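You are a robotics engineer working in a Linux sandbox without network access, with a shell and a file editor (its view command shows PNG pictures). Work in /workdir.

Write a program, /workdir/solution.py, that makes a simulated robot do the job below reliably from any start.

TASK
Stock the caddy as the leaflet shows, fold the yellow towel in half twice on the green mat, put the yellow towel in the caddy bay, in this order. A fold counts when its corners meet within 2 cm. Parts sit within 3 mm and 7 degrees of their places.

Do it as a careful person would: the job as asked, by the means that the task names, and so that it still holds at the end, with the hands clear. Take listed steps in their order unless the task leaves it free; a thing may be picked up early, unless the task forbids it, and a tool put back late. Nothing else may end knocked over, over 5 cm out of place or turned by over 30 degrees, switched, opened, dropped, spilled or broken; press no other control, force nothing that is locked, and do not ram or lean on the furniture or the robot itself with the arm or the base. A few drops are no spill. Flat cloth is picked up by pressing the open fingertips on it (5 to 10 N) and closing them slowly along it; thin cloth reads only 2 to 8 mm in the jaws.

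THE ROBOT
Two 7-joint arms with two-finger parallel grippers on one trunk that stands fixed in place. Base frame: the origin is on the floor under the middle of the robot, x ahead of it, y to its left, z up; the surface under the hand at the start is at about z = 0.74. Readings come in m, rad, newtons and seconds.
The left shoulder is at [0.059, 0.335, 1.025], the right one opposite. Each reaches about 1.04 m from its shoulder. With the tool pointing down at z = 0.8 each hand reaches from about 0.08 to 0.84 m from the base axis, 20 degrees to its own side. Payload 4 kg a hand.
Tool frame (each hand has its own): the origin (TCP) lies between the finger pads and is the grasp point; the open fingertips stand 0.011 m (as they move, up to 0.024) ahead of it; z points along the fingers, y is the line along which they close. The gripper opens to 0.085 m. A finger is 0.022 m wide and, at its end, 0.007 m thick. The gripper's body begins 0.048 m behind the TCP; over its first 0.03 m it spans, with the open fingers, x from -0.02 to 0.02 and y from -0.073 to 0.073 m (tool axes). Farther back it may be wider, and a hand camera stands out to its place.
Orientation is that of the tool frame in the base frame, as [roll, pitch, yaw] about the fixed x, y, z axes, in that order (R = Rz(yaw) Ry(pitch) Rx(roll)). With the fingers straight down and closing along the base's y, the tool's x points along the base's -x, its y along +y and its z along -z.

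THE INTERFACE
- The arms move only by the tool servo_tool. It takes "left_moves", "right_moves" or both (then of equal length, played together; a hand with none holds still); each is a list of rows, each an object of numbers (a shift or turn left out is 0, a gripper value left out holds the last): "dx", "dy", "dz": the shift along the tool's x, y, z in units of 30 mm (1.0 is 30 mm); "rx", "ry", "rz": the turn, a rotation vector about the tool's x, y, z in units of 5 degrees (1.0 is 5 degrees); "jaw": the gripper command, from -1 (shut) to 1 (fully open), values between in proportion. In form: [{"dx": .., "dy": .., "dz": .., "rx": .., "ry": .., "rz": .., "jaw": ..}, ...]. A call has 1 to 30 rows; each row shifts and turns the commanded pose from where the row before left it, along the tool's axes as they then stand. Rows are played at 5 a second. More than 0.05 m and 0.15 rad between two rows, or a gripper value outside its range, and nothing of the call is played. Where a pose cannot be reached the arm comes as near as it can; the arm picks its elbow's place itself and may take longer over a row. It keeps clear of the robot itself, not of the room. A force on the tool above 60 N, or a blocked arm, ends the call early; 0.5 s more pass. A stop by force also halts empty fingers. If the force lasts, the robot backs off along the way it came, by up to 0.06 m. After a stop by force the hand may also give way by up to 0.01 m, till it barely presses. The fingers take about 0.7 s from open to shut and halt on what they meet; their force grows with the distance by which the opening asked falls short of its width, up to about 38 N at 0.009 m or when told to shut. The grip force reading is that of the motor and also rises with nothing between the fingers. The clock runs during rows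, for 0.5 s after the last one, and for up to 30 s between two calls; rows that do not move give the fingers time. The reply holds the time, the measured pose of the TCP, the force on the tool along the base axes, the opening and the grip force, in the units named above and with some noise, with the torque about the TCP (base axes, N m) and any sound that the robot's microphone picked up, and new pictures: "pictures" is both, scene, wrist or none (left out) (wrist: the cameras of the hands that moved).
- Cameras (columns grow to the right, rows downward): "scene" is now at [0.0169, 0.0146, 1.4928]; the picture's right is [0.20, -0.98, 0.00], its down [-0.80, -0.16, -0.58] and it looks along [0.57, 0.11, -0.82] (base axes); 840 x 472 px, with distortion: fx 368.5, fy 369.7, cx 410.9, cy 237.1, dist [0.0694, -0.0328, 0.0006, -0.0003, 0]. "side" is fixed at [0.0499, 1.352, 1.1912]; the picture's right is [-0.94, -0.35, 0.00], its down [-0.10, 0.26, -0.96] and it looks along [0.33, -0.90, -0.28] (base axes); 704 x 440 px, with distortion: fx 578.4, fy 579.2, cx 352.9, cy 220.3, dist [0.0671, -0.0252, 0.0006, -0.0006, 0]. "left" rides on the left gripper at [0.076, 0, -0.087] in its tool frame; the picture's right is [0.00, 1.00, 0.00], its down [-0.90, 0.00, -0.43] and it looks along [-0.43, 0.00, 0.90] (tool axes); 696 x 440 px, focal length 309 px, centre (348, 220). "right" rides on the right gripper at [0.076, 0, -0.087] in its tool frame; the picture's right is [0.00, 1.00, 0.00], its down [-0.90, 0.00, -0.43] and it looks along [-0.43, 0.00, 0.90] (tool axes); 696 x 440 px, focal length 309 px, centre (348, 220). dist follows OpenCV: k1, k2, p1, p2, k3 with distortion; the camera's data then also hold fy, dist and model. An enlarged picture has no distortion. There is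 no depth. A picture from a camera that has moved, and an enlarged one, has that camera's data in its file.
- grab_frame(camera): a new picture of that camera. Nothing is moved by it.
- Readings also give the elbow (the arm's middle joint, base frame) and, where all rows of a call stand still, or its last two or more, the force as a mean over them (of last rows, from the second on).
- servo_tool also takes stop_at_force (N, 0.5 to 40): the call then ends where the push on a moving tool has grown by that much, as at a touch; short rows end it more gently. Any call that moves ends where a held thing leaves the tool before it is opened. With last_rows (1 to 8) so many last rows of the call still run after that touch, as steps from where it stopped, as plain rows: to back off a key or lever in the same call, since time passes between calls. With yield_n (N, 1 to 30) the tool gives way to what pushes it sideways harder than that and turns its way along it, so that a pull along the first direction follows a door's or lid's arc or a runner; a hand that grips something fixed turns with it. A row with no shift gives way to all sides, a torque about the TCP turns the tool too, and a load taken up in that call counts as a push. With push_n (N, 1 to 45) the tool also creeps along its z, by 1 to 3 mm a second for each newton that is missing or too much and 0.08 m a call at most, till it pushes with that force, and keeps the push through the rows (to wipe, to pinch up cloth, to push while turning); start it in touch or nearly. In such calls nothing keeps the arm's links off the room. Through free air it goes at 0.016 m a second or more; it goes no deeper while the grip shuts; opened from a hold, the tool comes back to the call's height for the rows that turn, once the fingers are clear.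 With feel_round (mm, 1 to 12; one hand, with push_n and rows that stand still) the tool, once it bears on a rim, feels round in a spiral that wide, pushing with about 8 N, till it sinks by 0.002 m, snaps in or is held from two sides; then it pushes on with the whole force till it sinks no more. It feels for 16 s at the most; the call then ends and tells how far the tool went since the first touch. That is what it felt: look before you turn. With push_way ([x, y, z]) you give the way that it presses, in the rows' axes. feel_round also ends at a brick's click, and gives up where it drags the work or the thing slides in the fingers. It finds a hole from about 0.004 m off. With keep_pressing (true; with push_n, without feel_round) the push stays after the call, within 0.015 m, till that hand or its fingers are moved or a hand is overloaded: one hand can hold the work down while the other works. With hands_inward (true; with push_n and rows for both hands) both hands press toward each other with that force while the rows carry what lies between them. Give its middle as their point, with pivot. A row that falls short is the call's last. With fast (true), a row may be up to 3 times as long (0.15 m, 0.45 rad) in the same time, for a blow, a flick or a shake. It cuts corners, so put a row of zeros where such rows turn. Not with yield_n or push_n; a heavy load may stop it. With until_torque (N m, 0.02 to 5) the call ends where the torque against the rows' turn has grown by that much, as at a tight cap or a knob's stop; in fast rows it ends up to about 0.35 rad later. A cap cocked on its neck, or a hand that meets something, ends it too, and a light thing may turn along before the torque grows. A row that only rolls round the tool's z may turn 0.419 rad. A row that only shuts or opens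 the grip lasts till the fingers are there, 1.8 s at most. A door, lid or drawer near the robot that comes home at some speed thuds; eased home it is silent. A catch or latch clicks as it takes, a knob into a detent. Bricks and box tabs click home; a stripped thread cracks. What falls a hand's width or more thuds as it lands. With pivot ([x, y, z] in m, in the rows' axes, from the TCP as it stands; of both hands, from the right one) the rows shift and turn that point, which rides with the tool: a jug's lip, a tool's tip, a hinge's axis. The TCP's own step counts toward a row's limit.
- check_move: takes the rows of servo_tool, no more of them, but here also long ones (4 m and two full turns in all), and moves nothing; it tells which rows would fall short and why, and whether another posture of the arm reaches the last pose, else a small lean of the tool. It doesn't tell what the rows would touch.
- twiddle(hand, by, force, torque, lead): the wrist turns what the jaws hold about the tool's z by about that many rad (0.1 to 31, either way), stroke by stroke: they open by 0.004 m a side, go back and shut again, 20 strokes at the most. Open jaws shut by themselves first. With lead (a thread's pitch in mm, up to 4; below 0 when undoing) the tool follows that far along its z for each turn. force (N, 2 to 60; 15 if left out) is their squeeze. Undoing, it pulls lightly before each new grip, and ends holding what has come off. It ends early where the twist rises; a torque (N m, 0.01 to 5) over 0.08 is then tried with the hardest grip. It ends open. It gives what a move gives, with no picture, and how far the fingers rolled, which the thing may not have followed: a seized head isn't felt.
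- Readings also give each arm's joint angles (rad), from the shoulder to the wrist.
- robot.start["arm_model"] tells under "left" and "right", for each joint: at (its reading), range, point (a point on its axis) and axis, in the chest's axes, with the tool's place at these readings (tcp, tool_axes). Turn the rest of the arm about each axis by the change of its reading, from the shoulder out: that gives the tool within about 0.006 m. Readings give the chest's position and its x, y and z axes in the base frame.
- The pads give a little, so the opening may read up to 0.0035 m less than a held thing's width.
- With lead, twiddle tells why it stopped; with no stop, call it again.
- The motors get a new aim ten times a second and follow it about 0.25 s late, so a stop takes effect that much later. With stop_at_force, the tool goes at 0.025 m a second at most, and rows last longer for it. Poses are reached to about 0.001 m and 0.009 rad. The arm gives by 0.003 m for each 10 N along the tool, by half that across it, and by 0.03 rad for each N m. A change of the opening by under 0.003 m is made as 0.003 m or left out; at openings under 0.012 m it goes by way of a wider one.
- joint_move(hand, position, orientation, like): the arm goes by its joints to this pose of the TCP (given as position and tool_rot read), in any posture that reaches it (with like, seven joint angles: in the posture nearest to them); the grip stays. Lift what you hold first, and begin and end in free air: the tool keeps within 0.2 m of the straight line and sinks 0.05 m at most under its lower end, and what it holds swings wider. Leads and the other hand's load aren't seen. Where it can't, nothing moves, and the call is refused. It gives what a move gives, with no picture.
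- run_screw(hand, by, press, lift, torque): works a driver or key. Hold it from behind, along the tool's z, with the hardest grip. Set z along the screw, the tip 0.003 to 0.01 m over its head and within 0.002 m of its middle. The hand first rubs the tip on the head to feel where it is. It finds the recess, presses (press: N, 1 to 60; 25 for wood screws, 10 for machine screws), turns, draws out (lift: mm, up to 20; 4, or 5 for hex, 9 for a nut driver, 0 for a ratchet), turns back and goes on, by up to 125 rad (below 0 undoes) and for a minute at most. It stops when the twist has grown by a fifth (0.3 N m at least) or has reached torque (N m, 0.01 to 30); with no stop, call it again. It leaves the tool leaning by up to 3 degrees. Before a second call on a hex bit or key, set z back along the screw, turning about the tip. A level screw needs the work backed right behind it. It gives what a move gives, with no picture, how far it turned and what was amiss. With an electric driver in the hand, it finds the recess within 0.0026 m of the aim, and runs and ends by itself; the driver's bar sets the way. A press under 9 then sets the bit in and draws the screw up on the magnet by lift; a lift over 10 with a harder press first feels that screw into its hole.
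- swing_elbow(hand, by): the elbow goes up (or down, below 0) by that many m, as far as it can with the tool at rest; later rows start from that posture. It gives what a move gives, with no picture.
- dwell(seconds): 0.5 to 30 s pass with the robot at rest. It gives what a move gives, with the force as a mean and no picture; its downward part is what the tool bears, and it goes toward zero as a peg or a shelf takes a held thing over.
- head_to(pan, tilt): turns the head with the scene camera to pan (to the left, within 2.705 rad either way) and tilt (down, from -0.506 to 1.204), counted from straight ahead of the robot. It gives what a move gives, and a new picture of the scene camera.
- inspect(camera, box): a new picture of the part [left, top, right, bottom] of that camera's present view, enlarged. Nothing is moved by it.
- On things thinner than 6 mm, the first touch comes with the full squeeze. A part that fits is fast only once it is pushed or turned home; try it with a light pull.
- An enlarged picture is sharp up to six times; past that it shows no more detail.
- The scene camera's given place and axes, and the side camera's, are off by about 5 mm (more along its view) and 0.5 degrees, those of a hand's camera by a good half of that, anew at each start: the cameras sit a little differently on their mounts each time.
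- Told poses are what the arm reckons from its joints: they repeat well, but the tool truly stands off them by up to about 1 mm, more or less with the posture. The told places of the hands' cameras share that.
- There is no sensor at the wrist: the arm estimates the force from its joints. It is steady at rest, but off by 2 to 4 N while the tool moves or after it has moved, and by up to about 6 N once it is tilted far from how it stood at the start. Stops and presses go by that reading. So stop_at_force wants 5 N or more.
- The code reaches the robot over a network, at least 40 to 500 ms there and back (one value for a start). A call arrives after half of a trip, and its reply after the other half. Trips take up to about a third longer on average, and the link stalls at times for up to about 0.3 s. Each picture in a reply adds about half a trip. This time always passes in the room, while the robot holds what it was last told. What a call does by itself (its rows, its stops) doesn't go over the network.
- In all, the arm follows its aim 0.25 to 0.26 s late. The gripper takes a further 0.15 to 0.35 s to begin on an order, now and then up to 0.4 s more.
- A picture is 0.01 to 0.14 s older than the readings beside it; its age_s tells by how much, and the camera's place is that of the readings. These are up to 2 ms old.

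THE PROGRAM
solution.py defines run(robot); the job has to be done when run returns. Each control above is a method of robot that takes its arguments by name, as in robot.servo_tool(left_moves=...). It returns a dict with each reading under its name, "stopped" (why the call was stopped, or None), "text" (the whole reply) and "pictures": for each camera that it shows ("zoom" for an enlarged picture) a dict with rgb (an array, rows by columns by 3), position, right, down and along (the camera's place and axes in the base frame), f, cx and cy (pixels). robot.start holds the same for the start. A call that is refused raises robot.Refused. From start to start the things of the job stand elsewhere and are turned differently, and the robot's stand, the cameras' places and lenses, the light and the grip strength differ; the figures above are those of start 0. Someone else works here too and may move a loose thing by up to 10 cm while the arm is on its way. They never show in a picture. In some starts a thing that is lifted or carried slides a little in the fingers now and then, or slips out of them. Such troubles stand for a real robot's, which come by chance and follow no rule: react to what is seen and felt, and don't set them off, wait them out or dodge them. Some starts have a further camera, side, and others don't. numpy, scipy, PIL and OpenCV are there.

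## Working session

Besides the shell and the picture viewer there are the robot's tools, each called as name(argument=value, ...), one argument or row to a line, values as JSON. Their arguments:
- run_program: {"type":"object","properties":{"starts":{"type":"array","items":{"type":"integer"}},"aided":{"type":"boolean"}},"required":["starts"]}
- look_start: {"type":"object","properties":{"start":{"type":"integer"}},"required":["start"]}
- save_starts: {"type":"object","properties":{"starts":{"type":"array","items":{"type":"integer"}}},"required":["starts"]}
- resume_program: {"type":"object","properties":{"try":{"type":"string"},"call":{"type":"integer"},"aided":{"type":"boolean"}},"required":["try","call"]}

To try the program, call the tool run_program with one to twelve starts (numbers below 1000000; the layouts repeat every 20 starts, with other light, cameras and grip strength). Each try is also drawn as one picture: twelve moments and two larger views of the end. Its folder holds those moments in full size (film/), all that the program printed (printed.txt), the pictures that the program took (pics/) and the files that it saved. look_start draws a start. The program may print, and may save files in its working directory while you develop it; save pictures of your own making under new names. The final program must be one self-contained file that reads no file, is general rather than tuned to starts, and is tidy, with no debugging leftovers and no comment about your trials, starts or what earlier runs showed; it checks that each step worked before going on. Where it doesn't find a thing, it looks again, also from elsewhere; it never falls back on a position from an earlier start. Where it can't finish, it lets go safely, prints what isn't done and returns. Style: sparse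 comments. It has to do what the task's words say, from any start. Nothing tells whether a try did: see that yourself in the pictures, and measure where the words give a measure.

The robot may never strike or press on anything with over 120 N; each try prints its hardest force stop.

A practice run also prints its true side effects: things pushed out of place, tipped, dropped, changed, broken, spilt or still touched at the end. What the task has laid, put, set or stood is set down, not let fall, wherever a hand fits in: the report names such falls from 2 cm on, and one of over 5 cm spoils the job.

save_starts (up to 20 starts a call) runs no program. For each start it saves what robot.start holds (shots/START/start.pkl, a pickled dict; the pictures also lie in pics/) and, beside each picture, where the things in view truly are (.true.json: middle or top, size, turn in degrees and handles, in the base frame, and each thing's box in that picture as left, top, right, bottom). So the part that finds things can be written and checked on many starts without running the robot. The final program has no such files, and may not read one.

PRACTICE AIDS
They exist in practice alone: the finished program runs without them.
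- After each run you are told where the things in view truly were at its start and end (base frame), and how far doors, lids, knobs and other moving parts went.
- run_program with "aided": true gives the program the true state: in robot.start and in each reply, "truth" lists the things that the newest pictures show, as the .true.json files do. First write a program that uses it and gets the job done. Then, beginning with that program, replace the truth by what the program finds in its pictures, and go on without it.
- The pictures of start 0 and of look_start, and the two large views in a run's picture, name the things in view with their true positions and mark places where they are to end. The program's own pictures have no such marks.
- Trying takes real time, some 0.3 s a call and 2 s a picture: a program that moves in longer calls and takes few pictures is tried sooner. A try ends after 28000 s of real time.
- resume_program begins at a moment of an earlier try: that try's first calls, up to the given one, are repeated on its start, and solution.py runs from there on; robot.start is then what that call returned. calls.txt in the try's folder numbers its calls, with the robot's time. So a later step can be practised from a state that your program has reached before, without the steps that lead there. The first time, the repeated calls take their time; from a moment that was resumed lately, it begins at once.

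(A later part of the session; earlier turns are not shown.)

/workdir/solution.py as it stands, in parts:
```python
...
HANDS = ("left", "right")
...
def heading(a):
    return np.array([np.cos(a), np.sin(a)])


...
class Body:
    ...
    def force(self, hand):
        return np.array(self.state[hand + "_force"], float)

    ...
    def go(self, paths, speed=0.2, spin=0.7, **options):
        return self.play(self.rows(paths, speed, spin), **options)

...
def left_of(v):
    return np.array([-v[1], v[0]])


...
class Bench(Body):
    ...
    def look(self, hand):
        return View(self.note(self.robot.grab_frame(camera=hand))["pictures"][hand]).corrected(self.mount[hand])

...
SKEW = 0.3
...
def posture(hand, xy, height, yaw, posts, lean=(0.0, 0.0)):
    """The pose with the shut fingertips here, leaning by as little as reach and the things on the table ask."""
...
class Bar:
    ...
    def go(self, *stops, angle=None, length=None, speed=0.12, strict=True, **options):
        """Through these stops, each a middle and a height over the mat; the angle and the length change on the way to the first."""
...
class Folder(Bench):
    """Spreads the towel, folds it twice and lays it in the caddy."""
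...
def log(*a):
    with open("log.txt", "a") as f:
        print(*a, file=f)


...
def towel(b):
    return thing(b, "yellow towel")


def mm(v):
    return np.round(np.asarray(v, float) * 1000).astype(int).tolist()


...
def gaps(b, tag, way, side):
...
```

```bash
cd /workdir && for s in 1 3 6 9; do echo "#### $s"; cut -c1-150 runs/021_start$s/log.txt | head -14; done; echo; for s in 4 7 10; do echo "#### $s"; grep -v "^cal" runs/021_start$s/log.txt | sed -e 's/; the commanded.*//' | cut -c1-130 ; done
```

```text
#### 1
cal [[0.00095, 0.0007, 0.00065, -0.00153, 0.00055, 0.00021], [-0.00319, 0.00176, -0.00228, -0.00085, -0.00104, -0.00024]] [0.6246, -0.1111, -0.0004] [
=== 0 32.8 folds 0 area 0.27 box [152, 220] 0.24 [[620, 221, 743], [601, 114, 764], [568, 138, 773], [711, 263, 743]]
NOT THERE left None
=== 1 40.9 folds 0 area 0.27 box [151, 220] 0.24 [[620, 221, 743], [601, 114, 764], [568, 138, 773], [711, 263, 743]]
NOT THERE left None
=== 2 49.0 folds 0 area 0.27 box [152, 220] 0.24 [[620, 221, 743], [601, 114, 764], [568, 138, 773], [711, 263, 743]]
NOT THERE left None
=== 3 57.1 folds 0 area 0.27 box [152, 220] 0.24 [[620, 221, 743], [601, 114, 764], [568, 138, 773], [711, 263, 743]]
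NOT THERE left None
=== 4 65.2 folds 0 area 0.27 box [151, 219] 0.24 [[620, 221, 743], [601, 114, 764], [568, 138, 773], [711, 263, 743]]
NOT THERE left None
=== 5 72.9 folds 0 area 0.27 box [151, 220] 0.24 [[620, 221, 743], [601, 114, 764], [568, 138, 773], [711, 263, 743]]
NOT THERE left None
=== 6 80.6 folds 0 area 0.27 box [151, 220] 0.24 [[620, 221, 743], [601, 114, 764], [568, 138, 773], [711, 263, 743]]
#### 3
cal [[0.00083, -0.00356, -0.00121, 0.00077, 0.00055, 0.00017], [0.00014, 0.00213, 0.00198, -0.00043, 0.00013, 4e-05]] [0.4759, -0.0597, -0.0018] [0.50
=== 0 31.9 folds 0 area 0.29 box [185, 194] 0.25 [[490, 266, 743], [498, 161, 782], [457, 155, 785], [597, 281, 743]]
NOT THERE left None
=== 1 38.7 folds 0 area 0.29 box [184, 194] 0.25 [[490, 266, 743], [498, 161, 782], [457, 155, 785], [597, 281, 743]]
NOT THERE left None
=== 2 45.9 folds 0 area 0.29 box [184, 194] 0.25 [[490, 266, 743], [498, 161, 782], [457, 155, 785], [597, 281, 743]]
NOT THERE left None
=== 3 52.9 folds 0 area 0.29 box [184, 194] 0.25 [[490, 266, 743], [498, 161, 782], [457, 155, 785], [597, 281, 743]]
NOT THERE left None
=== 4 59.9 folds 0 area 0.29 box [184, 194] 0.25 [[490, 266, 743], [498, 161, 782], [457, 155, 785], [597, 281, 743]]
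NOT THERE left None
=== 5 67.0 folds 0 area 0.29 box [184, 193] 0.25 [[490, 266, 743], [498, 161, 782], [457, 155, 785], [597, 281, 743]]
NOT THERE left None
=== 6 74.2 folds 0 area 0.29 box [185, 194] 0.25 [[490, 266, 743], [498, 161, 782], [457, 155, 785], [597, 281, 743]]
#### 6
cal [[0.00107, 0.00042, -0.00159, -0.00069, 0.0007, 0.00023], [-0.00155, -1e-05, 0.00057, 0.0008, -0.00066, -0.00017]] [0.4751, -0.0596, 0.0002] [0.49
=== 0 32.6 folds 0 area 0.26 box [154, 195] 0.24 [[508, 277, 743], [517, 155, 777], [472, 218, 779], [624, 315, 743]]
NOT THERE left None
=== 1 40.2 folds 0 area 0.26 box [154, 195] 0.24 [[508, 277, 743], [517, 155, 777], [472, 218, 779], [624, 315, 743]]
NOT THERE left None
=== 2 47.7 folds 0 area 0.26 box [155, 195] 0.24 [[508, 277, 743], [517, 155, 777], [472, 218, 779], [624, 315, 743]]
NOT THERE left None
=== 3 55.3 folds 0 area 0.26 box [154, 195] 0.24 [[508, 277, 743], [517, 155, 777], [472, 218, 779], [624, 315, 743]]
NOT THERE left None
=== 4 63.7 folds 0 area 0.26 box [155, 195] 0.24 [[508, 277, 743], [517, 155, 777], [472, 218, 779], [624, 315, 743]]
NOT THERE left None
=== 5 72.0 folds 0 area 0.26 box [154, 195] 0.24 [[508, 277, 743], [517, 155, 777], [472, 218, 779], [624, 315, 743]]
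NOT THERE left None
=== 6 80.2 folds 0 area 0.26 box [152, 198] 0.24 [[508, 277, 743], [517, 155, 777], [472, 218, 779], [624, 315, 743]]
#### 9
cal [[-0.00307, -0.00012, 0.0003, -0.00033, -0.00076, -0.00014], [0.00078, -0.00087, 0.00085, 0.00082, -5e-05, -0.00012]] [0.4756, -0.2103, 0.0015] [0
=== 0 33.2 folds 0 area 0.28 box [149, 241] 0.27 [[523, 165, 743], [498, 55, 775], [495, 51, 782], [634, 211, 743]]
NOT THERE left None
=== 1 41.8 folds 0 area 0.28 box [149, 240] 0.27 [[523, 165, 743], [498, 55, 775], [495, 51, 782], [634, 211, 743]]
NOT THERE left None
=== 2 49.7 folds 0 area 0.28 box [149, 241] 0.27 [[523, 165, 743], [498, 55, 775], [495, 51, 782], [634, 211, 743]]
NOT THERE left None
=== 3 57.8 folds 0 area 0.28 box [149, 241] 0.27 [[523, 165, 743], [498, 55, 775], [495, 51, 782], [634, 211, 743]]
NOT THERE left None
=== 4 65.7 folds 0 area 0.28 box [149, 241] 0.27 [[523, 165, 743], [498, 55, 775], [495, 51, 782], [634, 211, 743]]
NOT THERE left None
=== 5 72.9 folds 0 area 0.28 box [149, 241] 0.27 [[523, 165, 743], [498, 55, 775], [495, 51, 782], [634, 211, 743]]
NOT THERE left None
=== 6 81.6 folds 0 area 0.28 box [149, 241] 0.27 [[523, 165, 743], [498, 55, 775], [495, 51, 782], [634, 211, 743]]

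#### 4
=== 0 32.0 folds 0 area 0.22 box [129, 194] 0.2 [[552, 361, 743], [539, 260, 747], [533, 268, 769], [636, 412, 743]]
NOT THERE left None
=== 1 38.9 folds 0 area 0.22 box [128, 196] 0.2 [[552, 361, 743], [539, 260, 747], [533, 268, 769], [636, 412, 743]]
   tip left [566, 251] moved [-13, -1] true (1, [-27, 9])  side 0.00
   pinched [0.0068] [(1, [-24, -14, -3])]
=== 2 66.9 folds 0 area 0.32 box [195, 222] 0.3 [[493, 369, 745], [634, 496, 761], [667, 527, 745], [626, 353, 757]]
   best 0.213 False
   tip left [643, 331] moved [-15, 1] true (3, [-17, 22])  side 0.00
   tip right [466, 393] moved [-1, -2] true (0, [27, -24])  side -0.45
   pinched [0.0031, 0.0027] [(3, [-19, 6, 15]), (0, [-1, -23, -4])]
      > 88.5 stopped in row 2 (left hand): the force on the tool changed by as much as was asked
   taut 183 [(3, [-3, -22, 14]), (0, [20, 2, 6])]
=== 3 105.8 folds 0 area 0.83 box [297, 311] 0.78 [[725, 223, 746], [463, 165, 743], [454, 466, 743], [713, 354, 749]]
   best 0.364 True
   tip left [455, 466] moved [2, 2] true (2, [-1, 0])  side 0.00
   tip right [455, 157] moved [-1, -1] true (1, [8, 8])  side 0.00
   pinched [0.0, 0.0017] [(2, [-4, 11, -28]), (1, [0, -2, 0])]
=== 4 126.7 folds 0 area 0.84 box [293, 324] 0.78 [[725, 223, 746], [460, 157, 743], [468, 468, 743], [713, 354, 749]]
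   best 0.203 False
   tip left [744, 391] moved [9, -13] true (3, [-31, -37])  side 0.00
   tip right [720, 187] moved [-8, 0] true (0, [5, 36])  side -0.45
   pinched [0.0007, 0.0027] [(3, [-16, -33, -21]), (0, [15, 24, 5])]
=== 5 149.1 folds 0 area 0.83 box [293, 322] 0.78 [[725, 221, 754], [462, 155, 743], [468, 468, 743], [715, 350, 748]]
   best 0.225 False
   tip left [468, 468] moved [2, 2] true (2, [0, 0])  side 0.00
   tip right [472, 149] moved [0, 1] true (1, [-10, 6])  side 0.00
   pinched [0.002, 0.002] [(2, [2, 10, 0]), (1, [0, 0, 0])]
      > 168.2 stopped in row 1 (left hand): the force on the tool changed by as much as was asked
   taut 308 [(2, [14, 4, -2]), (1, [0, 0, 0])]
=== 6 185.2 folds 0 area 0.95 box [295, 326] 0.9 [[432, 167, 743], [712, 141, 749], [719, 450, 759], [472, 437, 746]]
   best 0.240 False
   tip left [472, 435] moved [2, 0] true (3, [0, 2])  side 0.00
   tip right [431, 154] moved [-2, -1] true (0, [1, 13])  side 0.00
   pinched [0.0017, 0.0024] [(3, [1, 3, 10]), (0, [0, 2, -2])]
      > 204.3 stopped in row 2 (left hand): the force on the tool changed by as much as was asked
   taut 286 [(3, [0, 4, 10]), (0, [0, 1, -1])]
=== 7 219.9 folds 0 area 1.00 box [295, 333] 0.94 [[725, 152, 757], [477, 132, 743], [434, 437, 743], [720, 446, 746]]
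   best 0.269 False
   tip left [719, 444] moved [1, -3] true (3, [1, 2])  side -0.10
   tip right [434, 438] moved [-1, 3] true (2, [0, -1])  side -0.45
      > 230.5 stopped in row 11 (right hand): the held thing left the tool
   pinched [0.0027, 0.0] [(3, [9, 1, -2]), (2, [-15, 7, -17])]
=== 8 240.1 folds 0 area 1.00 box [301, 333] 0.95 [[722, 164, 762], [480, 135, 746], [403, 438, 743], [696, 454, 743]]
   best 0.206 False
   tip left [704, 448] moved [5, -7] true (3, [-8, 6])  side 0.00
   tip right [730, 161] moved [-5, 1] true (0, [-8, 3])  side -0.45
   pinched [0.0, 0.0017] [(3, [3, 24, -31]), (0, [1, -1, 18])]
=== 9 264.0 folds 0 area 1.01 box [296, 333] 0.95 [[728, 158, 757], [480, 135, 745], [406, 438, 743], [686, 462, 743]]
   best 0.246 False
   tip left [408, 437] moved [0, 1] true (2, [-2, 1])  side 0.00
   tip right [487, 112] moved [3, -2] true (1, [-7, 23])  side 0.00
   pinched [0.0017, 0.0027] [(2, [-2, 10, -2]), (1, [-5, 20, 11])]
      > 283.9 stopped in row 1 (left hand): the force on the tool changed by as much as was asked
   taut 329 [(2, [1, 11, -1]), (1, [-4, 29, 3])]
=== 10 301.3 folds 0 area 0.93 box [294, 325] 0.87 [[479, 124, 743], [705, 158, 745], [718, 464, 756], [451, 433, 744]]
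   best 0.287 False
   tip left [451, 432] moved [2, 2] true (3, [0, 1])  side 0.00
   tip right [478, 122] moved [-2, 0] true (0, [1, 2])  side 0.00
   pinched [0.0, 0.002] [(3, [-4, 8, -23]), (0, [0, -5, 1])]
UNFINISHED the towel is not folded
   gaps end [((3, 2), [254, 32, 9]), ((0, 1), [228, 41, 1])]
#### 7
=== 0 33.2 folds 0 area 0.31 box [163, 232] 0.28 [[533, 291, 743], [453, 226, 746], [455, 210, 757], [662, 313, 744]]
   tip left [663, 313] moved [-2, 0] true (3, [-1, 0])  side 0.00
   pinched [0.0023] [(3, [-1, 0, 2])]
=== 1 65.1 folds 0 area 0.45 box [176, 393] 0.41 [[426, 346, 743], [368, 216, 743], [549, 306, 747], [610, 534, 744]]
   best 0.223 False
   tip left [550, 306] moved [0, 1] true (2, [-1, 0])  side 0.00
   tip right [370, 217] moved [-1, 1] true (1, [-2, -1])  side 0.00
   pinched [0.0021, 0.0] [(2, [0, 0, 12]), (1, [-13, 2, -28])]
=== 2 84.5 folds 0 area 0.44 box [173, 381] 0.41 [[426, 346, 743], [363, 242, 743], [547, 310, 749], [610, 534, 745]]
   best 0.164 False
   tip left [625, 511] moved [-3, -5] true (3, [-15, 23])  side 0.00
   tip right [546, 310] moved [-3, 1] true (2, [1, 0])  side -0.45
   pinched [0.0028, 0.0] [(3, [8, 20, 8]), (2, [21, -16, -18])]
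=== 3 106.8 folds 0 area 0.43 box [172, 386] 0.39 [[426, 346, 743], [363, 242, 743], [552, 313, 753], [613, 533, 756]]
   best 0.184 False
   tip left [549, 311] moved [-5, 1] true (2, [3, 2])  side 0.00
   tip right [364, 244] moved [-2, 1] true (1, [-1, -2])  side 0.00
   pinched [0.0016, 0.0016] [(2, [9, 2, 10]), (1, [-15, 5, -2])]
LOST False [0.0016, 0.0]
=== 4 140.6 folds 0 area 0.40 box [153, 373] 0.37 [[369, 388, 743], [375, 404, 759], [661, 434, 751], [423, 402, 745]]
   best 0.100 None
   tip left [660, 435] moved [-7, 2] true (2, [1, -1])  side 0.00
   pinched [0.0021] [(2, [1, -3, 11])]
=== 5 172.8 folds 0 area 0.42 box [152, 425] 0.39 [[336, 237, 747], [436, 343, 743], [619, 549, 745], [510, 308, 743]]
   best 0.173 False
   tip left [521, 257] moved [-13, -4] true (3, [-11, 51])  side 0.00
   tip right [335, 238] moved [-4, 1] true (0, [1, -1])  side -0.05
   pinched [0.0039, 0.0023] [(3, [-2, 24, -29]), (0, [-7, -1, 1])]
      > 192.9 stopped in row 1 (left hand): the force on the tool changed by as much as was asked
   taut 175 [(3, [27, 3, -35]), (0, [1, -6, -1])]
=== 6 208.7 folds 0 area 0.38 box [177, 358] 0.36 [[669, 251, 743], [556, 394, 743], [383, 468, 743], [613, 430, 743]]
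   best 0.100 None
   tip left [382, 463] moved [-2, -1] true (2, [1, 5])  side 0.00
   pinched [0.0023] [(2, [-1, 7, 1])]
=== 7 239.8 folds 0 area 0.41 box [127, 408] 0.38 [[405, 202, 756], [462, 372, 743], [619, 538, 744], [509, 336, 743]]
   best 0.165 False
   tip left [562, 343] moved [-1, 0] true (3, [-53, -7])  side 0.00
   tip right [400, 199] moved [-7, 0] true (0, [5, 3])  side 0.00
   pinched [0.0037, 0.0021] [(3, [-26, -35, -15]), (0, [-8, -7, 1])]
      > 261.2 stopped in row 4 (right hand): the force on the tool changed by as much as was asked
   taut 327 [(3, [22, -40, -5]), (0, [-1, -10, 0])]
=== 8 278.4 folds 0 area 0.96 box [289, 333] 0.9 [[676, 193, 743], [397, 244, 743], [461, 560, 741], [687, 464, 743]]
   best 0.268 False
   tip left [399, 245] moved [-2, 0] true (1, [-2, -1])  side -0.10
   tip right [677, 195] moved [-5, -2] true (0, [-1, -2])  side -0.45
   pinched [0.0, 0.0021] [(1, [-10, -17, -28]), (0, [9, 0, -6])]
=== 9 298.5 folds 0 area 0.97 box [299, 331] 0.9 [[686, 202, 744], [401, 246, 743], [462, 560, 741], [687, 464, 743]]
   best 0.258 True
   tip left [465, 560] moved [-2, 3] true (2, [-3, 0])  side 0.00
   tip right [401, 248] moved [-3, 0] true (1, [0, -2])  side 0.00
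   pinched [0.0028, 0.0] [(2, [1, 7, -1]), (1, [-16, -9, -25])]
=== 10 321.5 folds 0 area 0.95 box [296, 331] 0.89 [[686, 203, 744], [409, 243, 743], [468, 556, 742], [687, 464, 743]]
   best 0.227 False
   tip left [412, 246] moved [-1, 1] true (1, [-3, -3])  side -0.10
NOT THERE right None
UNFINISHED the towel is not folded
   gaps end [((2, 3), [219, -92, 1]), ((1, 0), [277, -40, 1])]
#### 10
=== 0 31.4 folds 0 area 0.23 box [140, 208] 0.2 [[487, 302, 743], [510, 200, 781], [452, 229, 750], [556, 335, 743]]
   tip left [538, 407] moved [-4, 1] true (3, [18, -72])  side 0.00
   pinched [0.0032] [(3, [43, -17, -27])]
=== 1 58.9 folds 0 area 0.47 box [216, 301] 0.44 [[430, 345, 769], [357, 286, 743], [488, 228, 743], [600, 450, 743]]
   best 0.260 False
   tip left [307, 329] moved [-3, 2] true (1, [50, -43])  side 0.05
   tip right [487, 228] moved [0, -1] true (2, [1, 0])  side 0.00
   pinched [0.0036, 0.002] [(1, [16, -47, 3]), (2, [6, -2, -4])]
      > 78.1 stopped in row 2 (right hand): the force on the tool changed by as much as was asked
   taut 225 [(1, [-35, -27, -6]), (2, [2, -5, -5])]
=== 2 94.7 folds 0 area 0.78 box [254, 302] 0.74 [[371, 349, 743], [662, 332, 751], [660, 170, 759], [382, 169, 743]]
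   best 0.301 True
   tip left [657, 174] moved [-10, 6] true (2, [3, -4])  side -0.10
   tip right [384, 169] moved [1, -1] true (3, [-2, 0])  side -0.05
   pinched [0.0023, 0.0] [(2, [17, -2, 2]), (3, [-11, -15, -27])]
=== 3 112.7 folds 0 area 0.77 box [252, 303] 0.74 [[371, 349, 743], [662, 331, 751], [665, 167, 747], [384, 171, 743]]
   best 0.247 False
   tip left [673, 403] moved [-1, 2] true (1, [-11, -72])  side 0.00
   tip right [376, 406] moved [-2, -3] true (0, [-5, -57])  side -0.45
   pinched [0.0036, 0.0036] [(1, [-5, -51, -19]), (0, [11, -43, 26])]
      > 136.3 stopped in row 1 (left hand): the force on the tool changed by as much as was asked
   taut 276 [(1, [33, -13, -41]), (0, [28, 15, 39])]
=== 4 152.9 folds 0 area 0.82 box [298, 310] 0.78 [[696, 150, 756], [593, 414, 743], [415, 467, 747], [412, 178, 744]]
   best 0.345 False
   tip left [416, 466] moved [-4, -1] true (2, [-1, 1])  side 0.00
   tip right [414, 178] moved [1, -2] true (3, [-2, 0])  side 0.00
   pinched [0.002, 0.0007] [(2, [0, 6, 13]), (3, [0, -10, 2])]
=== 5 173.4 folds 0 area 0.81 box [296, 308] 0.77 [[695, 150, 755], [593, 414, 743], [422, 461, 762], [414, 178, 755]]
   best 0.186 False
   tip left [657, 425] moved [-5, 2] true (1, [-64, -11])  side 0.00
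   tip right [683, 125] moved [0, -18] true (0, [12, 25])  side -0.45
   pinched [0.0036, 0.0] [(1, [-44, -1, -28]), (0, [15, 33, -17])]
=== 6 196.3 folds 0 area 0.82 box [300, 307] 0.78 [[696, 151, 754], [598, 418, 743], [421, 467, 746], [414, 179, 755]]
   best 0.303 False
   tip left [422, 467] moved [-4, -1] true (2, [-1, 0])  side 0.00
   tip right [415, 173] moved [0, -4] true (3, [-1, 6])  side 0.00
   pinched [0.0023, 0.0016] [(2, [-1, 6, 11]), (3, [-1, -5, 12])]
      > 215.2 stopped in row 1 (left hand): the force on the tool changed by as much as was asked
   taut 280 [(2, [0, 7, 11]), (3, [0, -5, 12])]
=== 7 231.0 folds 0 area 1.00 box [299, 328] 0.96 [[329, 163, 743], [361, 455, 750], [661, 437, 746], [653, 148, 743]]
   best 0.403 True
   tip left [361, 454] moved [-3, -3] true (1, [0, 1])  side 0.00
   tip right [330, 163] moved [-1, -2] true (0, [-1, 0])  side 0.00
   pinched [0.0016, 0.0007] [(1, [0, 9, 9]), (0, [-3, -8, -4])]
=== 8 250.8 folds 0 area 0.98 box [301, 320] 0.93 [[336, 166, 743], [365, 454, 754], [662, 436, 746], [653, 148, 743]]
   best 0.300 False
   tip left [659, 436] moved [1, -4] true (2, [3, 0])  side 0.00
NOT THERE right None
=== 9 261.1 folds 0 area 0.98 box [300, 320] 0.93 [[336, 166, 743], [365, 454, 754], [662, 436, 746], [653, 148, 743]]
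   best 0.352 False
   tip left [659, 436] moved [1, -3] true (2, [3, 0])  side 0.00
NOT THERE right None
=== 10 271.7 folds 0 area 0.98 box [301, 320] 0.93 [[336, 166, 743], [365, 454, 754], [662, 436, 746], [653, 148, 743]]
   best 0.322 False
   tip left [659, 436] moved [2, -4] true (2, [3, 0])  side 0.00
NOT THERE right None
UNFINISHED the towel is not folded
   gaps end [((3, 2), [9, 288, 3]), ((0, 1), [29, 288, 11])]
```

```bash
cd /workdir && cat mont.py crop.py; ls runs/021_start2 runs/021_start2/pics | head -80; sed -n 1,200p runs/021_start2/calls.txt | cut -c1-80 | sed -n 55,110p
```

```text
import sys, glob, cv2, numpy as np, os
# usage: mont.py run[,run] cols width pattern...
cols=int(sys.argv[2]); W=int(sys.argv[3]); H=int(W*float(os.environ.get('AR',0.6)))
fs=[]
for r in sys.argv[1].split(','):
  for d in ([r] if os.path.isdir(r) else [f'runs/{r}'] if os.path.isdir(f'runs/{r}') else sorted(glob.glob(f'runs/{r}*'))):
    for p in sys.argv[4:]:
        fs+=sorted(glob.glob(f'{d}/pics/{p}*.png')) or sorted(glob.glob(f'{d}/{p}*.png')) or sorted(glob.glob(f'{d}/{p}*.jpg'))
ims=[]
for f in fs:
    im=cv2.imread(f); s=min(W/im.shape[1],H/im.shape[0])
    im=cv2.resize(im,None,fx=s,fy=s,interpolation=cv2.INTER_AREA if s<1 else cv2.INTER_CUBIC)
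    c=np.zeros((H,W,3),np.uint8); c[:min(H,im.shape[0]),:min(W,im.shape[1])]=im[:H,:W]
    n=f.split('/')[1].split('start')[-1]+':'+os.path.basename(f)[:-4]
    cv2.putText(c,n,(4,14),0,0.45,(0,0,0),3); cv2.putText(c,n,(4,14),0,0.45,(255,255,255),1)
    ims.append(c)
while len(ims)%cols: ims.append(np.zeros((H,W,3),np.uint8))
cv2.imwrite(os.environ.get('OUT','tmp/m.png'),np.vstack([np.hstack(ims[i:i+cols]) for i in range(0,len(ims),cols)]))
print(len(fs))
import sys, glob, cv2, numpy as np, os
# usage: crop.py run cols x0 y0 x1 y1 scale pattern
run, cols = sys.argv[1], int(sys.argv[2]); x0, y0, x1, y1 = map(int, sys.argv[3:7]); s = float(sys.argv[7])
fs = [f for d in sorted(glob.glob(f'runs/{run}*')) for p in sys.argv[8:] for f in sorted(glob.glob(f'{d}/pics/{p}.png'))][int(os.environ.get('SKIP', 0)):]
ims = []
for f in fs:
    im = cv2.resize(cv2.imread(f)[y0:y1, x0:x1], None, fx=s, fy=s, interpolation=cv2.INTER_CUBIC)
    cv2.putText(im, os.path.basename(f)[:-4], (4, 14), 0, 0.5, (255, 255, 255), 1); ims.append(im)
while len(ims) % cols: ims.append(np.zeros_like(ims[0]))
cv2.imwrite('tmp/m.png', np.vstack([np.hstack(ims[i:i + cols]) for i in range(0, len(ims), cols)]))
runs/021_start2:
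calls.txt
film
film.png
it00.jpg
it01.jpg
it02.jpg
it03.jpg
it04.jpg
it05.jpg
it06.jpg
it99.jpg
log.txt
pics
printed.txt
solution.py

runs/021_start2/pics:
000_left.json
000_left.png
000_right.json
000_right.png
000_scene.json
000_scene.png
000_side.json
000_side.png
001_scene.json
001_scene.png
005_left.json
005_left.png
008_left.json
008_left.png
010_left.json
010_left.png
014_right.json
014_right.png
017_right.json
017_right.png
019_right.json
019_right.png
022_left.json
022_left.png
024_left.json
024_left.png
038_left.json
038_left.png
040_left.json
040_left.png
041_right.json
041_right.png
060_left.json
060_left.png
063_left.json
063_left.png
064_right.json
064_right.png
075_left.json
075_left.png
078_left.json
078_left.png
079_right.json
079_right.png
090_left.json
090_left.png
093_left.json
093_left.png
094_right.json
094_right.png
105_left.json
105_left.png
106_right.json
106_right.png
108_left.json
108_left.png
109_right.json
109_right.png
116_left.json
116_left.png
119_left.json
119_left.png
55 115.2 s servo_tool
56 117.0 s servo_tool
57 120.5 s servo_tool
58 120.6 s grab_frame
59 123.8 s servo_tool
60 123.9 s grab_frame
61 124.0 s grab_frame
62 125.3 s servo_tool
63 127.7 s servo_tool
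64 130.5 s servo_tool
65 131.7 s servo_tool
66 133.8 s servo_tool
67 135.8 s servo_tool
68 137.3 s servo_tool
69 139.6 s servo_tool
70 139.6 s grab_frame
71 144.8 s servo_tool
72 144.8 s grab_frame
73 144.9 s grab_frame
74 146.1 s servo_tool
75 148.5 s servo_tool
76 152.0 s servo_tool
77 155.6 s servo_tool
78 159.1 s servo_tool
79 160.6 s servo_tool
80 161.5 s servo_tool
81 166.3 s servo_tool
82 166.3 s grab_frame
83 166.4 s grab_frame
84 169.8 s servo_tool
85 169.9 s grab_frame
86 170.0 s grab_frame
87 171.9 s servo_tool
88 173.3 s servo_tool
89 175.3 s servo_tool
90 176.8 s servo_tool
91 179.5 s servo_tool
92 179.6 s grab_frame
93 185.5 s servo_tool
94 185.6 s grab_frame
95 185.7 s grab_frame
96 186.9 s servo_tool
97 189.2 s servo_tool
98 192.0 s servo_tool
99 196.8 s servo_tool
100 199.3 s servo_tool
101 203.7 s servo_tool
102 203.8 s grab_frame
103 203.9 s grab_frame
104 207.5 s servo_tool
105 207.6 s grab_frame
106 207.7 s grab_frame
107 208.9 s servo_tool
108 210.3 s servo_tool
109 212.4 s servo_tool
110 214.7 s servo_tool
```

```bash
cd /workdir && python3 mont.py 021_start2 3 640 093_left 105_left 108_left 109_right 116_left 119_left 120_right 13*_left 13*_right; ls runs/021_start2/pics | tail -22 | grep png | tr '\n' ' '
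```

```text
9
116_left.png 119_left.png 120_right.png 128_left.png 129_right.png 132_left.png 133_right.png 140_left.png 142_left.png 143_right.png 157_left.png 
```

View /workdir/tmp/m.png

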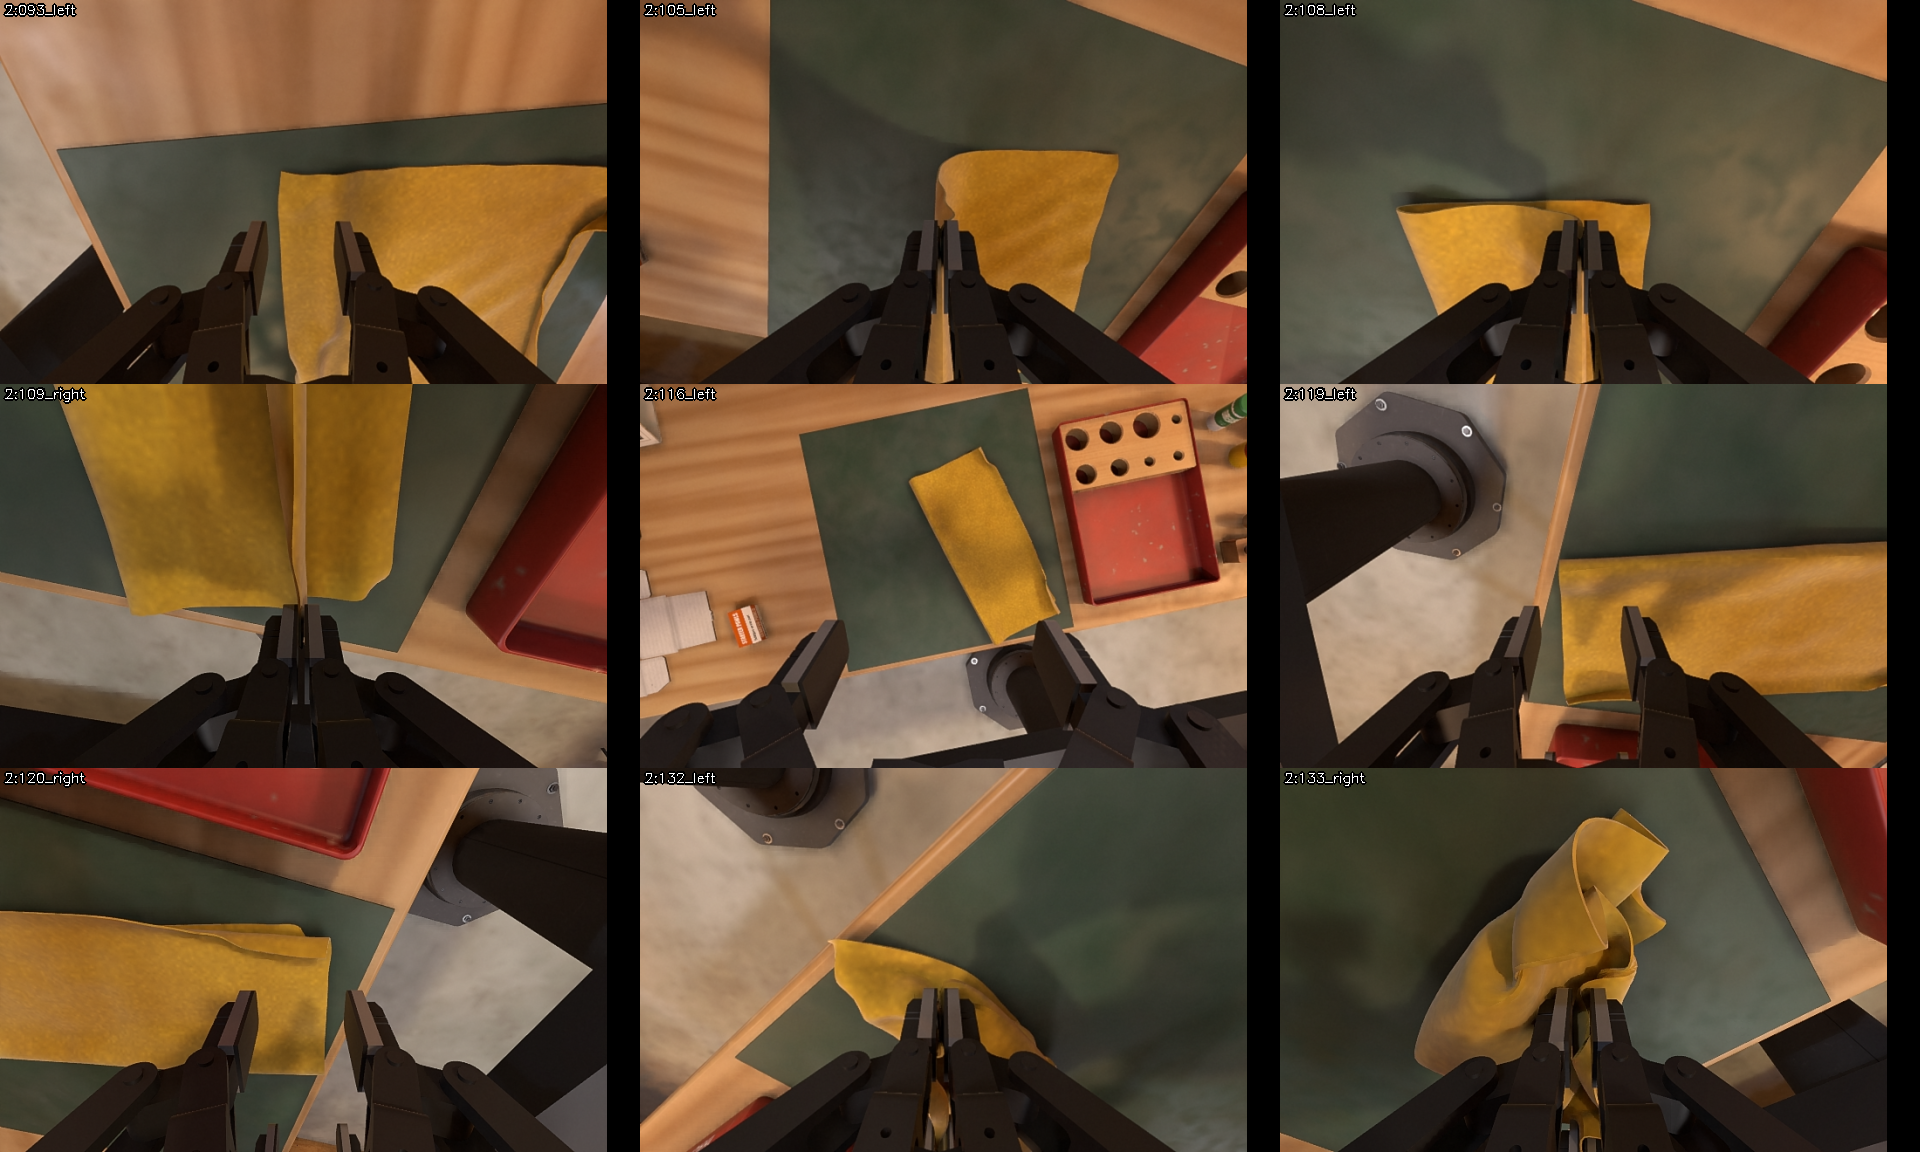

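```bash
cd /workdir && python3 - <<'E'
import cv2,numpy as np
a=cv2.imread('runs/021_start2/pics/133_right.png')[30:330,140:470]
b=cv2.imread('runs/021_start2/pics/120_right.png')[100:400,100:430]
im=np.hstack([cv2.resize(x,None,fx=2.6,fy=2.6,interpolation=cv2.INTER_CUBIC) for x in (a,b)])
cv2.imwrite('tmp/m.png',im)
E
cat exp/t11.py | head -90
```

```text
def grips_for(spots, posts, w, margin, tilt=0.07, lift=0.0):
    """spots: hand -> (edge point, inward)."""
    ways = {}
    for h, (xy, inward) in spots.items():
        ways[h] = []
        for yaw in (bearing(inward) + np.pi / 2, bearing(inward) - np.pi / 2):
            for side in np.arange(-0.6, 0.6, 0.05):
                p, R = edge_grip(xy, inward, yaw, tilt, w, margin, side)
                p = p + lift * UP
                balls = hand_balls(p, R, w)
                if abs(roll(h, p, yaw)) < 2.6 and in_reach(h, p, R) and in_reach(h, p + 0.05 * UP, R) and gap_to_posts(balls, posts) > 0.005:
                    ways[h].append((side ** 2 + 0.01 * abs(roll(h, p, yaw)), p, R, np.r_[balls, arm_balls(h, p, R)]))
    for cost, f, g in sorted(((f[0] + g[0], f, g) for f in ways["left"] for g in ways["right"]), key=lambda t: t[0]):
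        if gap_between(f[3], g[3]) > 0.025:
            log("grips", [(np.degrees(yaw_lean(x[2])[0]).round(), np.degrees(yaw_lean(x[2])[1]).round()) for x in (f, g)])
            return {"left": f[1:3], "right": g[1:3]}


class Bar:
    """Both hands as the ends of a level bar."""

    def __init__(self, b):
        self.b = b
        tips = {h: tips_of(b, h) for h in HANDS}
        e = (tips["left"] - tips["right"])[:2]
        self.mid, self.half, self.angle = (tips["left"] + tips["right"])[:2] / 2, norm(e) / 2, bearing(e)
        self.yaws = {h: yaw_lean(b.rot(h)) for h in HANDS}

    def pose(self, xy, z, angle=None, half=None):
        angle, half = self.angle if angle is None else angle, half or self.half
        return self.ends({h: xy + s * half * heading(angle) for h, s in zip(HANDS, (1, -1))}, z)

    def ends(self, xy, z):
        swing = wrap(bearing(xy["left"] - xy["right"]) - self.angle)
        out = {}
        for h in HANDS:
            q = at(xy[h], z)
            l = (turn(UP, swing) @ at(self.yaws[h][1], 0))[:2] * (self.half < 0.1)
            R = reaching(h, q + 0.024 * UP, self.yaws[h][0] + swing, l)
            out[h] = (q - 0.024 * R[:, 2], R)
        return out

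    def go(self, *steps, **options):
        return self.b.go({h: [s[h] for s in steps] for h in HANDS}, **options)


def let_go(b, way, w=0.02, sweep=0.015):
    P = {h: b.pos(h) for h in HANDS}
    b.go({h: [(P[h] + at(way * w / 2 * k / 2, 0), None, w * k / 2) for k in (1, 2)] + [(None,)] * 2 for h in HANDS})
    show(b, "opened")
    b.go({h: [(P[h] + at(way * (w / 2 + sweep), 0.008),), (P[h] + at(way * (w / 2 + sweep + 0.005), 0.04),)] for h in HANDS}, speed=0.05, pictures="wrist")
    show(b, "let go")
    b.go({h: [(b.pos(h) + [0, s * 0.04, 0.15], reaching(h, b.pos(h) + [0, s * 0.04, 0.15], *yaw_lean(b.rot(h))))] for h, s in zip(HANDS, (1, -1))})


def corners(b):
    return np.array(towel(b)["own_corners"])


def spread_of(b):
    c = corners(b)
    return [[int(1000 * norm(p - q)) for q in c] for p in c]


def extreme(cloth, d):
    return cloth.rim[np.argmax(cloth.rim @ d)]
```

View /workdir/tmp/m.png

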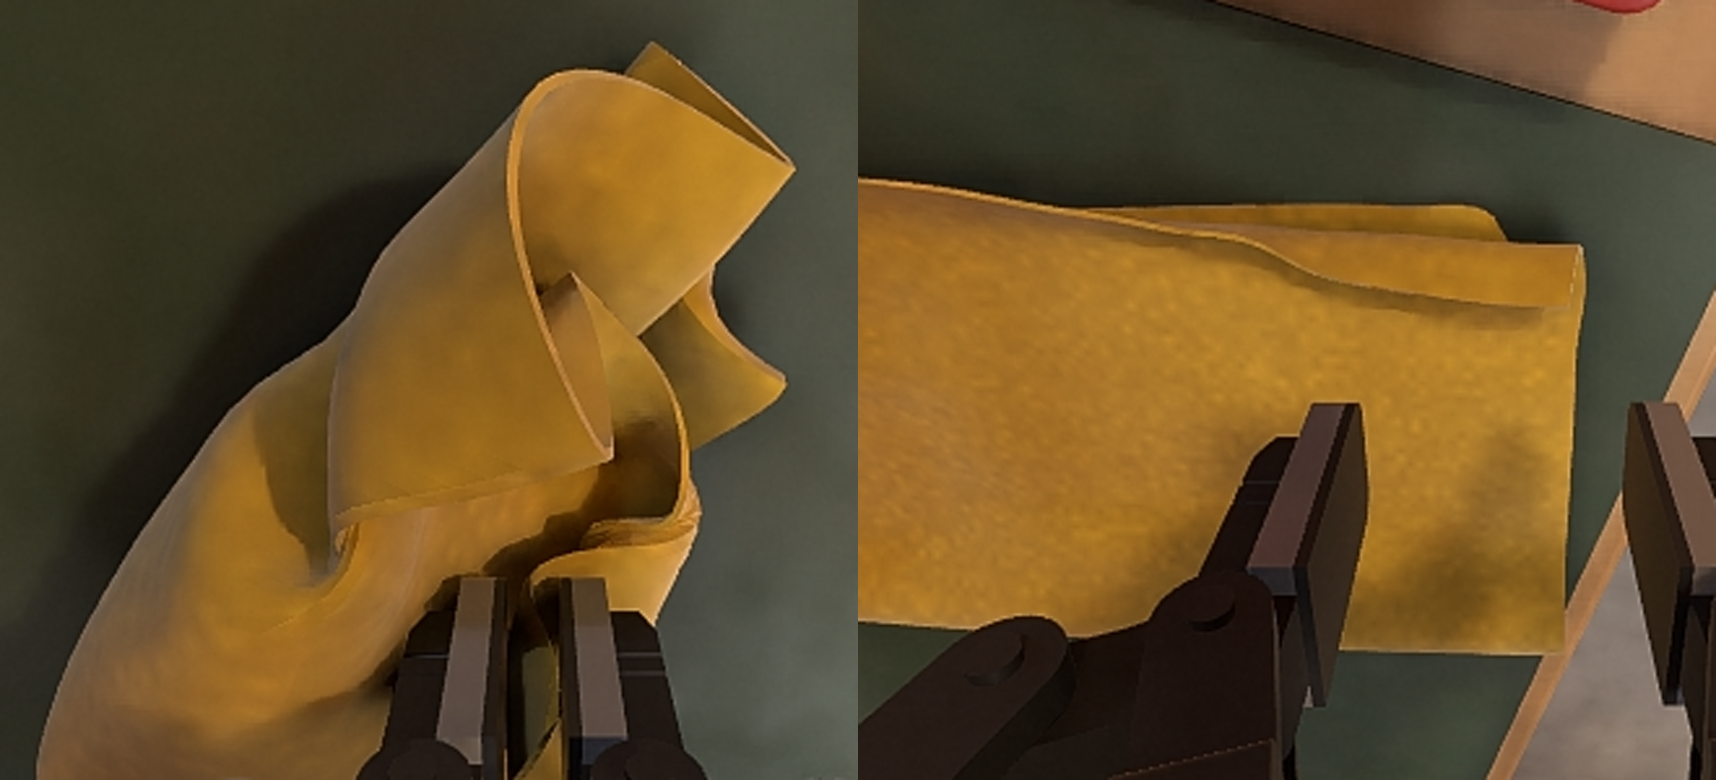

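```bash
cd /workdir && cat mk2.sh && head -1 runs/021_start2/log.txt && grep -n "MAT =\|MAT,\|TABLE =\|FLOOR" src/caddy.py | head -5 && cat > exp/res.py <<'E'


CAL = {2: ([[0.00124, -0.00059, -0.00154, 4e-05, 0.00101, 0.00034], [0.00164, 0.00039, 0.00493, -0.00015, 0.00109, 0.00035]], [0.5753, -0.1094, -0.0023], [0.6113, 0.2226]),
       0: ([[0.00373, -0.00111, 0.00321, 0.00182, 0.00198, 0.00062], [-2e-05, -0.00044, 0.00247, 0.00055, 3e-05, 4e-05]], [0.5748, -0.0098, -0.0012], [0.6068, 0.3342])}


def resumed(robot, k):
    b = Folder(robot)
    m, c, mat = CAL[k]
    b.mount, b.caddy, b.mat = {h: np.array(x) for h, x in zip(HANDS, m)}, np.array(c), np.array(mat)
    b.stocked = list(range(8))
    b.dice, b.let_go_at, b.round = np.random.default_rng(0), [], 0
    return b


def C(b):
    return np.array(towel(b)["own_corners"])
E
cat > exp/u1.py <<'E'


def run(robot):
    b = resumed(robot, 2)
    b.look("left")
    c = C(b)
    log("start", mm(c))
    posts = b.posts()
    way = -left_of(heading(SKEW))
    side = heading(SKEW)
    for h, top, s in (("right", 0, -1), ("left", 3, 1)):
        yaw = SKEW + (np.pi if s > 0 else 0)
        P = lambda xy, z: posture(h, xy, z, yaw, posts) + (0.0,)
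        c = C(b)
        q = c[top, :2] - s * 0.011 * side
        b.go({h: [P(q - 0.04 * way, 0.2), P(q - 0.04 * way, 0.04)]})
        b.look(h)
        b.go({h: [P(q - 0.04 * way, 0.0065), P(q + 0.03 * way, 0.0065), P(q + 0.03 * way, 0.04)]}, speed=0.05)
        log(h, "stroked", mm(C(b) - c), mm(C(b)[:, 2]))
        gaps(b, "stroked", way, side)
        b.look(h)
        c = C(b)
        q = c[top, :2] - s * 0.014 * side - 0.014 * way
        b.go({h: [P(q, 0.04), P(q, 0.002), (None,), P(q, 0.04)]}, speed=0.05)
        log(h, "dabbed", mm(C(b) - c), mm(C(b)[:, 2]))
        b.look(h)
        for d, z in ((-0.012 * way, 0.0025), (0.012 * way, 0.0025), (-0.012 * s * side, 0.0025), (0.012 * s * side, 0.0025), (-0.012 * way, 0.001), (0.012 * way, 0.001)):
            c = C(b)
            q = c[top, :2] - s * 0.028 * side - 0.028 * way
            b.go({h: [P(q, 0.04), P(q, z), (None,), (None,)]}, speed=0.05)
            f = b.force(h)
            b.go({h: [P(q + d, z)]}, speed=0.02)
            mid = C(b) - c
            b.go({h: [P(q + d, 0.04)]}, speed=0.05)
            log(h, "drag", mm(d), z, "F", f, "held", mm(mid[top]), "after", mm(C(b) - c), mm(C(b)[:, 2]))
        gaps(b, "end", way, side)
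        b.look(h)
        b.go({h: [P(q, 0.2), P(q + s * 0.2 * Y, 0.25)]})
E
cat > mk3.sh <<'E'
#!/bin/sh
cat exp/res.py "$1" > tmp/_x.py && ./mk2.sh tmp/_x.py
E
chmod +x mk3.sh && ./mk3.sh exp/u1.py && python3 -c "import ast;ast.parse(open('solution.py').read())"
```

```text
cd /workdir; ./mk.sh src/base.py src/see.py src/caddy.py src/parts.py src/cloth.py src/shop.py src/towel.py exp/dbg.py "$@"
cal [[0.00124, -0.00059, -0.00154, 4e-05, 0.00101, 0.00034], [0.00164, 0.00039, 0.00493, -0.00015, 0.00109, 0.00035]] [0.5753, -0.1094, -0.0023] [0.6113, 0.2226]
3:TABLE, MAT, FLOOR, BLOCK = 0.74, 0.742, 0.744, 0.770
```

resume_program(
  try="021_start2",
  call=92,
  aided=true,
)

```text
start 2: the program ran to its end; ended at 266 s after 53 calls; force stops 0; side effects: none; picture: runs/022_start2/film.png
truly, at the start (base frame, m): mix oil bottle middle [0.653, -0.395, 0.789], turned 4.0 degrees; mix oil bottle middle [0.807, -0.191, 0.789], turned 58.0 degrees; fuel stabilizer bottle middle [0.624, -0.325, 0.796], turned 168.0 degrees; grease jar middle [0.693, -0.293, 0.769], turned 135.0 degrees; plug socket middle [0.507, -0.323, 0.771], turned -20.0 degrees; long spark plug middle [0.46, -0.282, 0.787], turned 0.0 degrees; long spark plug middle [0.46, -0.33, 0.787], turned 0.0 degrees; tire gauge middle [0.46, -0.378, 0.808], turned 0.0 degrees; yellow towel middle [0.576, 0.245, 0.768], its own corners [[0.554, 0.264, 0.743], [0.529, 0.163, 0.757], [0.51, 0.177, 0.762], [0.645, 0.297, 0.743]], 19% lying open; caddy bay top [0.519, -0.11, 0.744], turned -90.0 degrees; tractor caddy middle [0.575, -0.11, 0.757], turned -90.0 degrees
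truly, at the end (base frame, m): mix oil bottle middle [0.653, -0.395, 0.789], turned 4.0 degrees; mix oil bottle middle [0.807, -0.191, 0.789], turned 58.0 degrees; fuel stabilizer bottle middle [0.624, -0.325, 0.796], turned 168.0 degrees; grease jar middle [0.693, -0.293, 0.769], turned 135.0 degrees; plug socket middle [0.507, -0.323, 0.771], turned -20.0 degrees; long spark plug middle [0.46, -0.282, 0.787], turned 0.0 degrees; long spark plug middle [0.46, -0.33, 0.787], turned 0.0 degrees; tire gauge middle [0.46, -0.378, 0.808], turned 0.0 degrees; yellow towel middle [0.561, 0.14, 0.746], its own corners [[0.427, 0.014, 0.751], [0.43, 0.061, 0.743], [0.727, 0.153, 0.743], [0.737, 0.106, 0.759]], 55% lying open; green mat top [0.6, 0.235, 0.742], turned -90.0 degrees; caddy bay top [0.519, -0.11, 0.744], turned -90.0 degrees; tractor caddy middle [0.575, -0.11, 0.757], turned -90.0 degrees; starter pawl box middle [0.5, 0.6, 0.75], turned 7.0 degrees
```

```bash
cd /workdir && cat runs/022_start2/log.txt; ls runs/022_start2/pics | grep png | tr '\n' ' '; python3 mont.py 022_start2 4 480 09*_right 1*_right 1*_left
```

```text
start [[414, 58, 765], [430, 61, 743], [727, 139, 743], [721, 138, 766]]
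right stroked [[9, -26, -13], [0, 1, 0], [0, 0, 0], [0, 0, 0]] [752, 743, 743, 766]
   gaps stroked [((2, 3), [-1, -6, 23]), ((1, 0), [27, -16, 9])]
right dabbed [[0, 0, 0], [0, 0, 0], [0, 0, 0], [0, 0, 0]] [752, 743, 743, 766]
right drag [-4, 11] 0.0025 F [-2.4 -1.7  1.6] held [-5, 18, 8] after [[-3, 8, 5], [0, 0, 0], [0, 0, 0], [0, 0, 0]] [757, 743, 743, 766]
right drag [4, -11] 0.0025 F [-0.3 -1.8  0.8] held [5, -12, 0] after [[5, -10, -2], [1, -1, 0], [0, 0, 0], [0, 0, 0]] [755, 743, 743, 766]
right drag [11, 4] 0.0025 F [-0.7 -1.3  2.5] held [13, 1, -3] after [[12, -1, -8], [0, 0, 0], [0, 0, 0], [0, 0, 0]] [747, 743, 743, 766]
right drag [-11, -4] 0.0025 F [-1.3 -0.4  1. ] held [-7, -3, 3] after [[-9, -1, 3], [-1, 0, 0], [0, 0, 0], [0, 0, 0]] [750, 743, 743, 766]
right drag [-4, 11] 0.001 F [-2.4 -1.   3.3] held [3, 6, 0] after [[-3, 4, 1], [0, 0, 0], [0, 0, 0], [0, 0, 0]] [751, 743, 743, 766]
right drag [4, -11] 0.001 F [-1.7 -2.   3. ] held [3, -7, 2] after [[5, -8, -2], [0, 0, 0], [0, 0, 0], [0, 0, 0]] [749, 743, 743, 766]
   gaps end [((2, 3), [-1, -6, 23]), ((1, 0), [35, -11, 6])]
left stroked [[-3, -10, 2], [0, 0, 0], [0, 0, 0], [13, -38, 27]] [751, 743, 743, 793]
   gaps stroked [((2, 3), [39, -5, 50]), ((1, 0), [44, -17, 8])]
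left dabbed [[0, 0, 0], [0, 0, 0], [1, 0, 0], [5, 4, -35]] [751, 743, 743, 758]
left drag [-4, 11] 0.0025 F [-1.7 -0.3 -0.7] held [-2, 10, -1] after [[0, 0, 0], [0, 0, 0], [-1, 8, 0], [-2, 9, -1]] [751, 743, 743, 757]
left drag [4, -11] 0.0025 F [-2.4 -0.5  0.1] held [1, -4, 0] after [[0, 0, 0], [0, 0, 0], [0, -1, 0], [1, -4, 0]] [751, 743, 743, 757]
left drag [-11, -4] 0.0025 F [-0.4  0.6 -1.5] held [-1, 0, 1] after [[0, 0, 0], [0, 0, 0], [1, -1, 0], [-1, 0, 0]] [751, 743, 743, 757]
left drag [11, 4] 0.0025 F [-0.6  0.6  2.2] held [1, 0, 1] after [[0, 0, 0], [0, 0, 0], [0, 1, 0], [1, -1, 0]] [751, 743, 743, 757]
left drag [-4, 11] 0.001 F [-1.6  1.4  1.7] held [-5, 11, 1] after [[0, 0, 0], [0, 0, 0], [-3, 9, 0], [-2, 10, 0]] [751, 743, 743, 757]
left drag [4, -11] 0.001 F [-1.6  1.1  3.1] held [0, -13, 3] after [[0, 0, 0], [0, 0, 0], [2, -2, 0], [1, -12, 2]] [751, 743, 743, 759]
   gaps end [((2, 3), [48, -4, 16]), ((1, 0), [44, -17, 8])]
117_left.png 118_left.png 121_right.png 123_right.png 125_right.png 147_right.png 150_left.png 153_left.png 155_left.png 176_left.png 10
```

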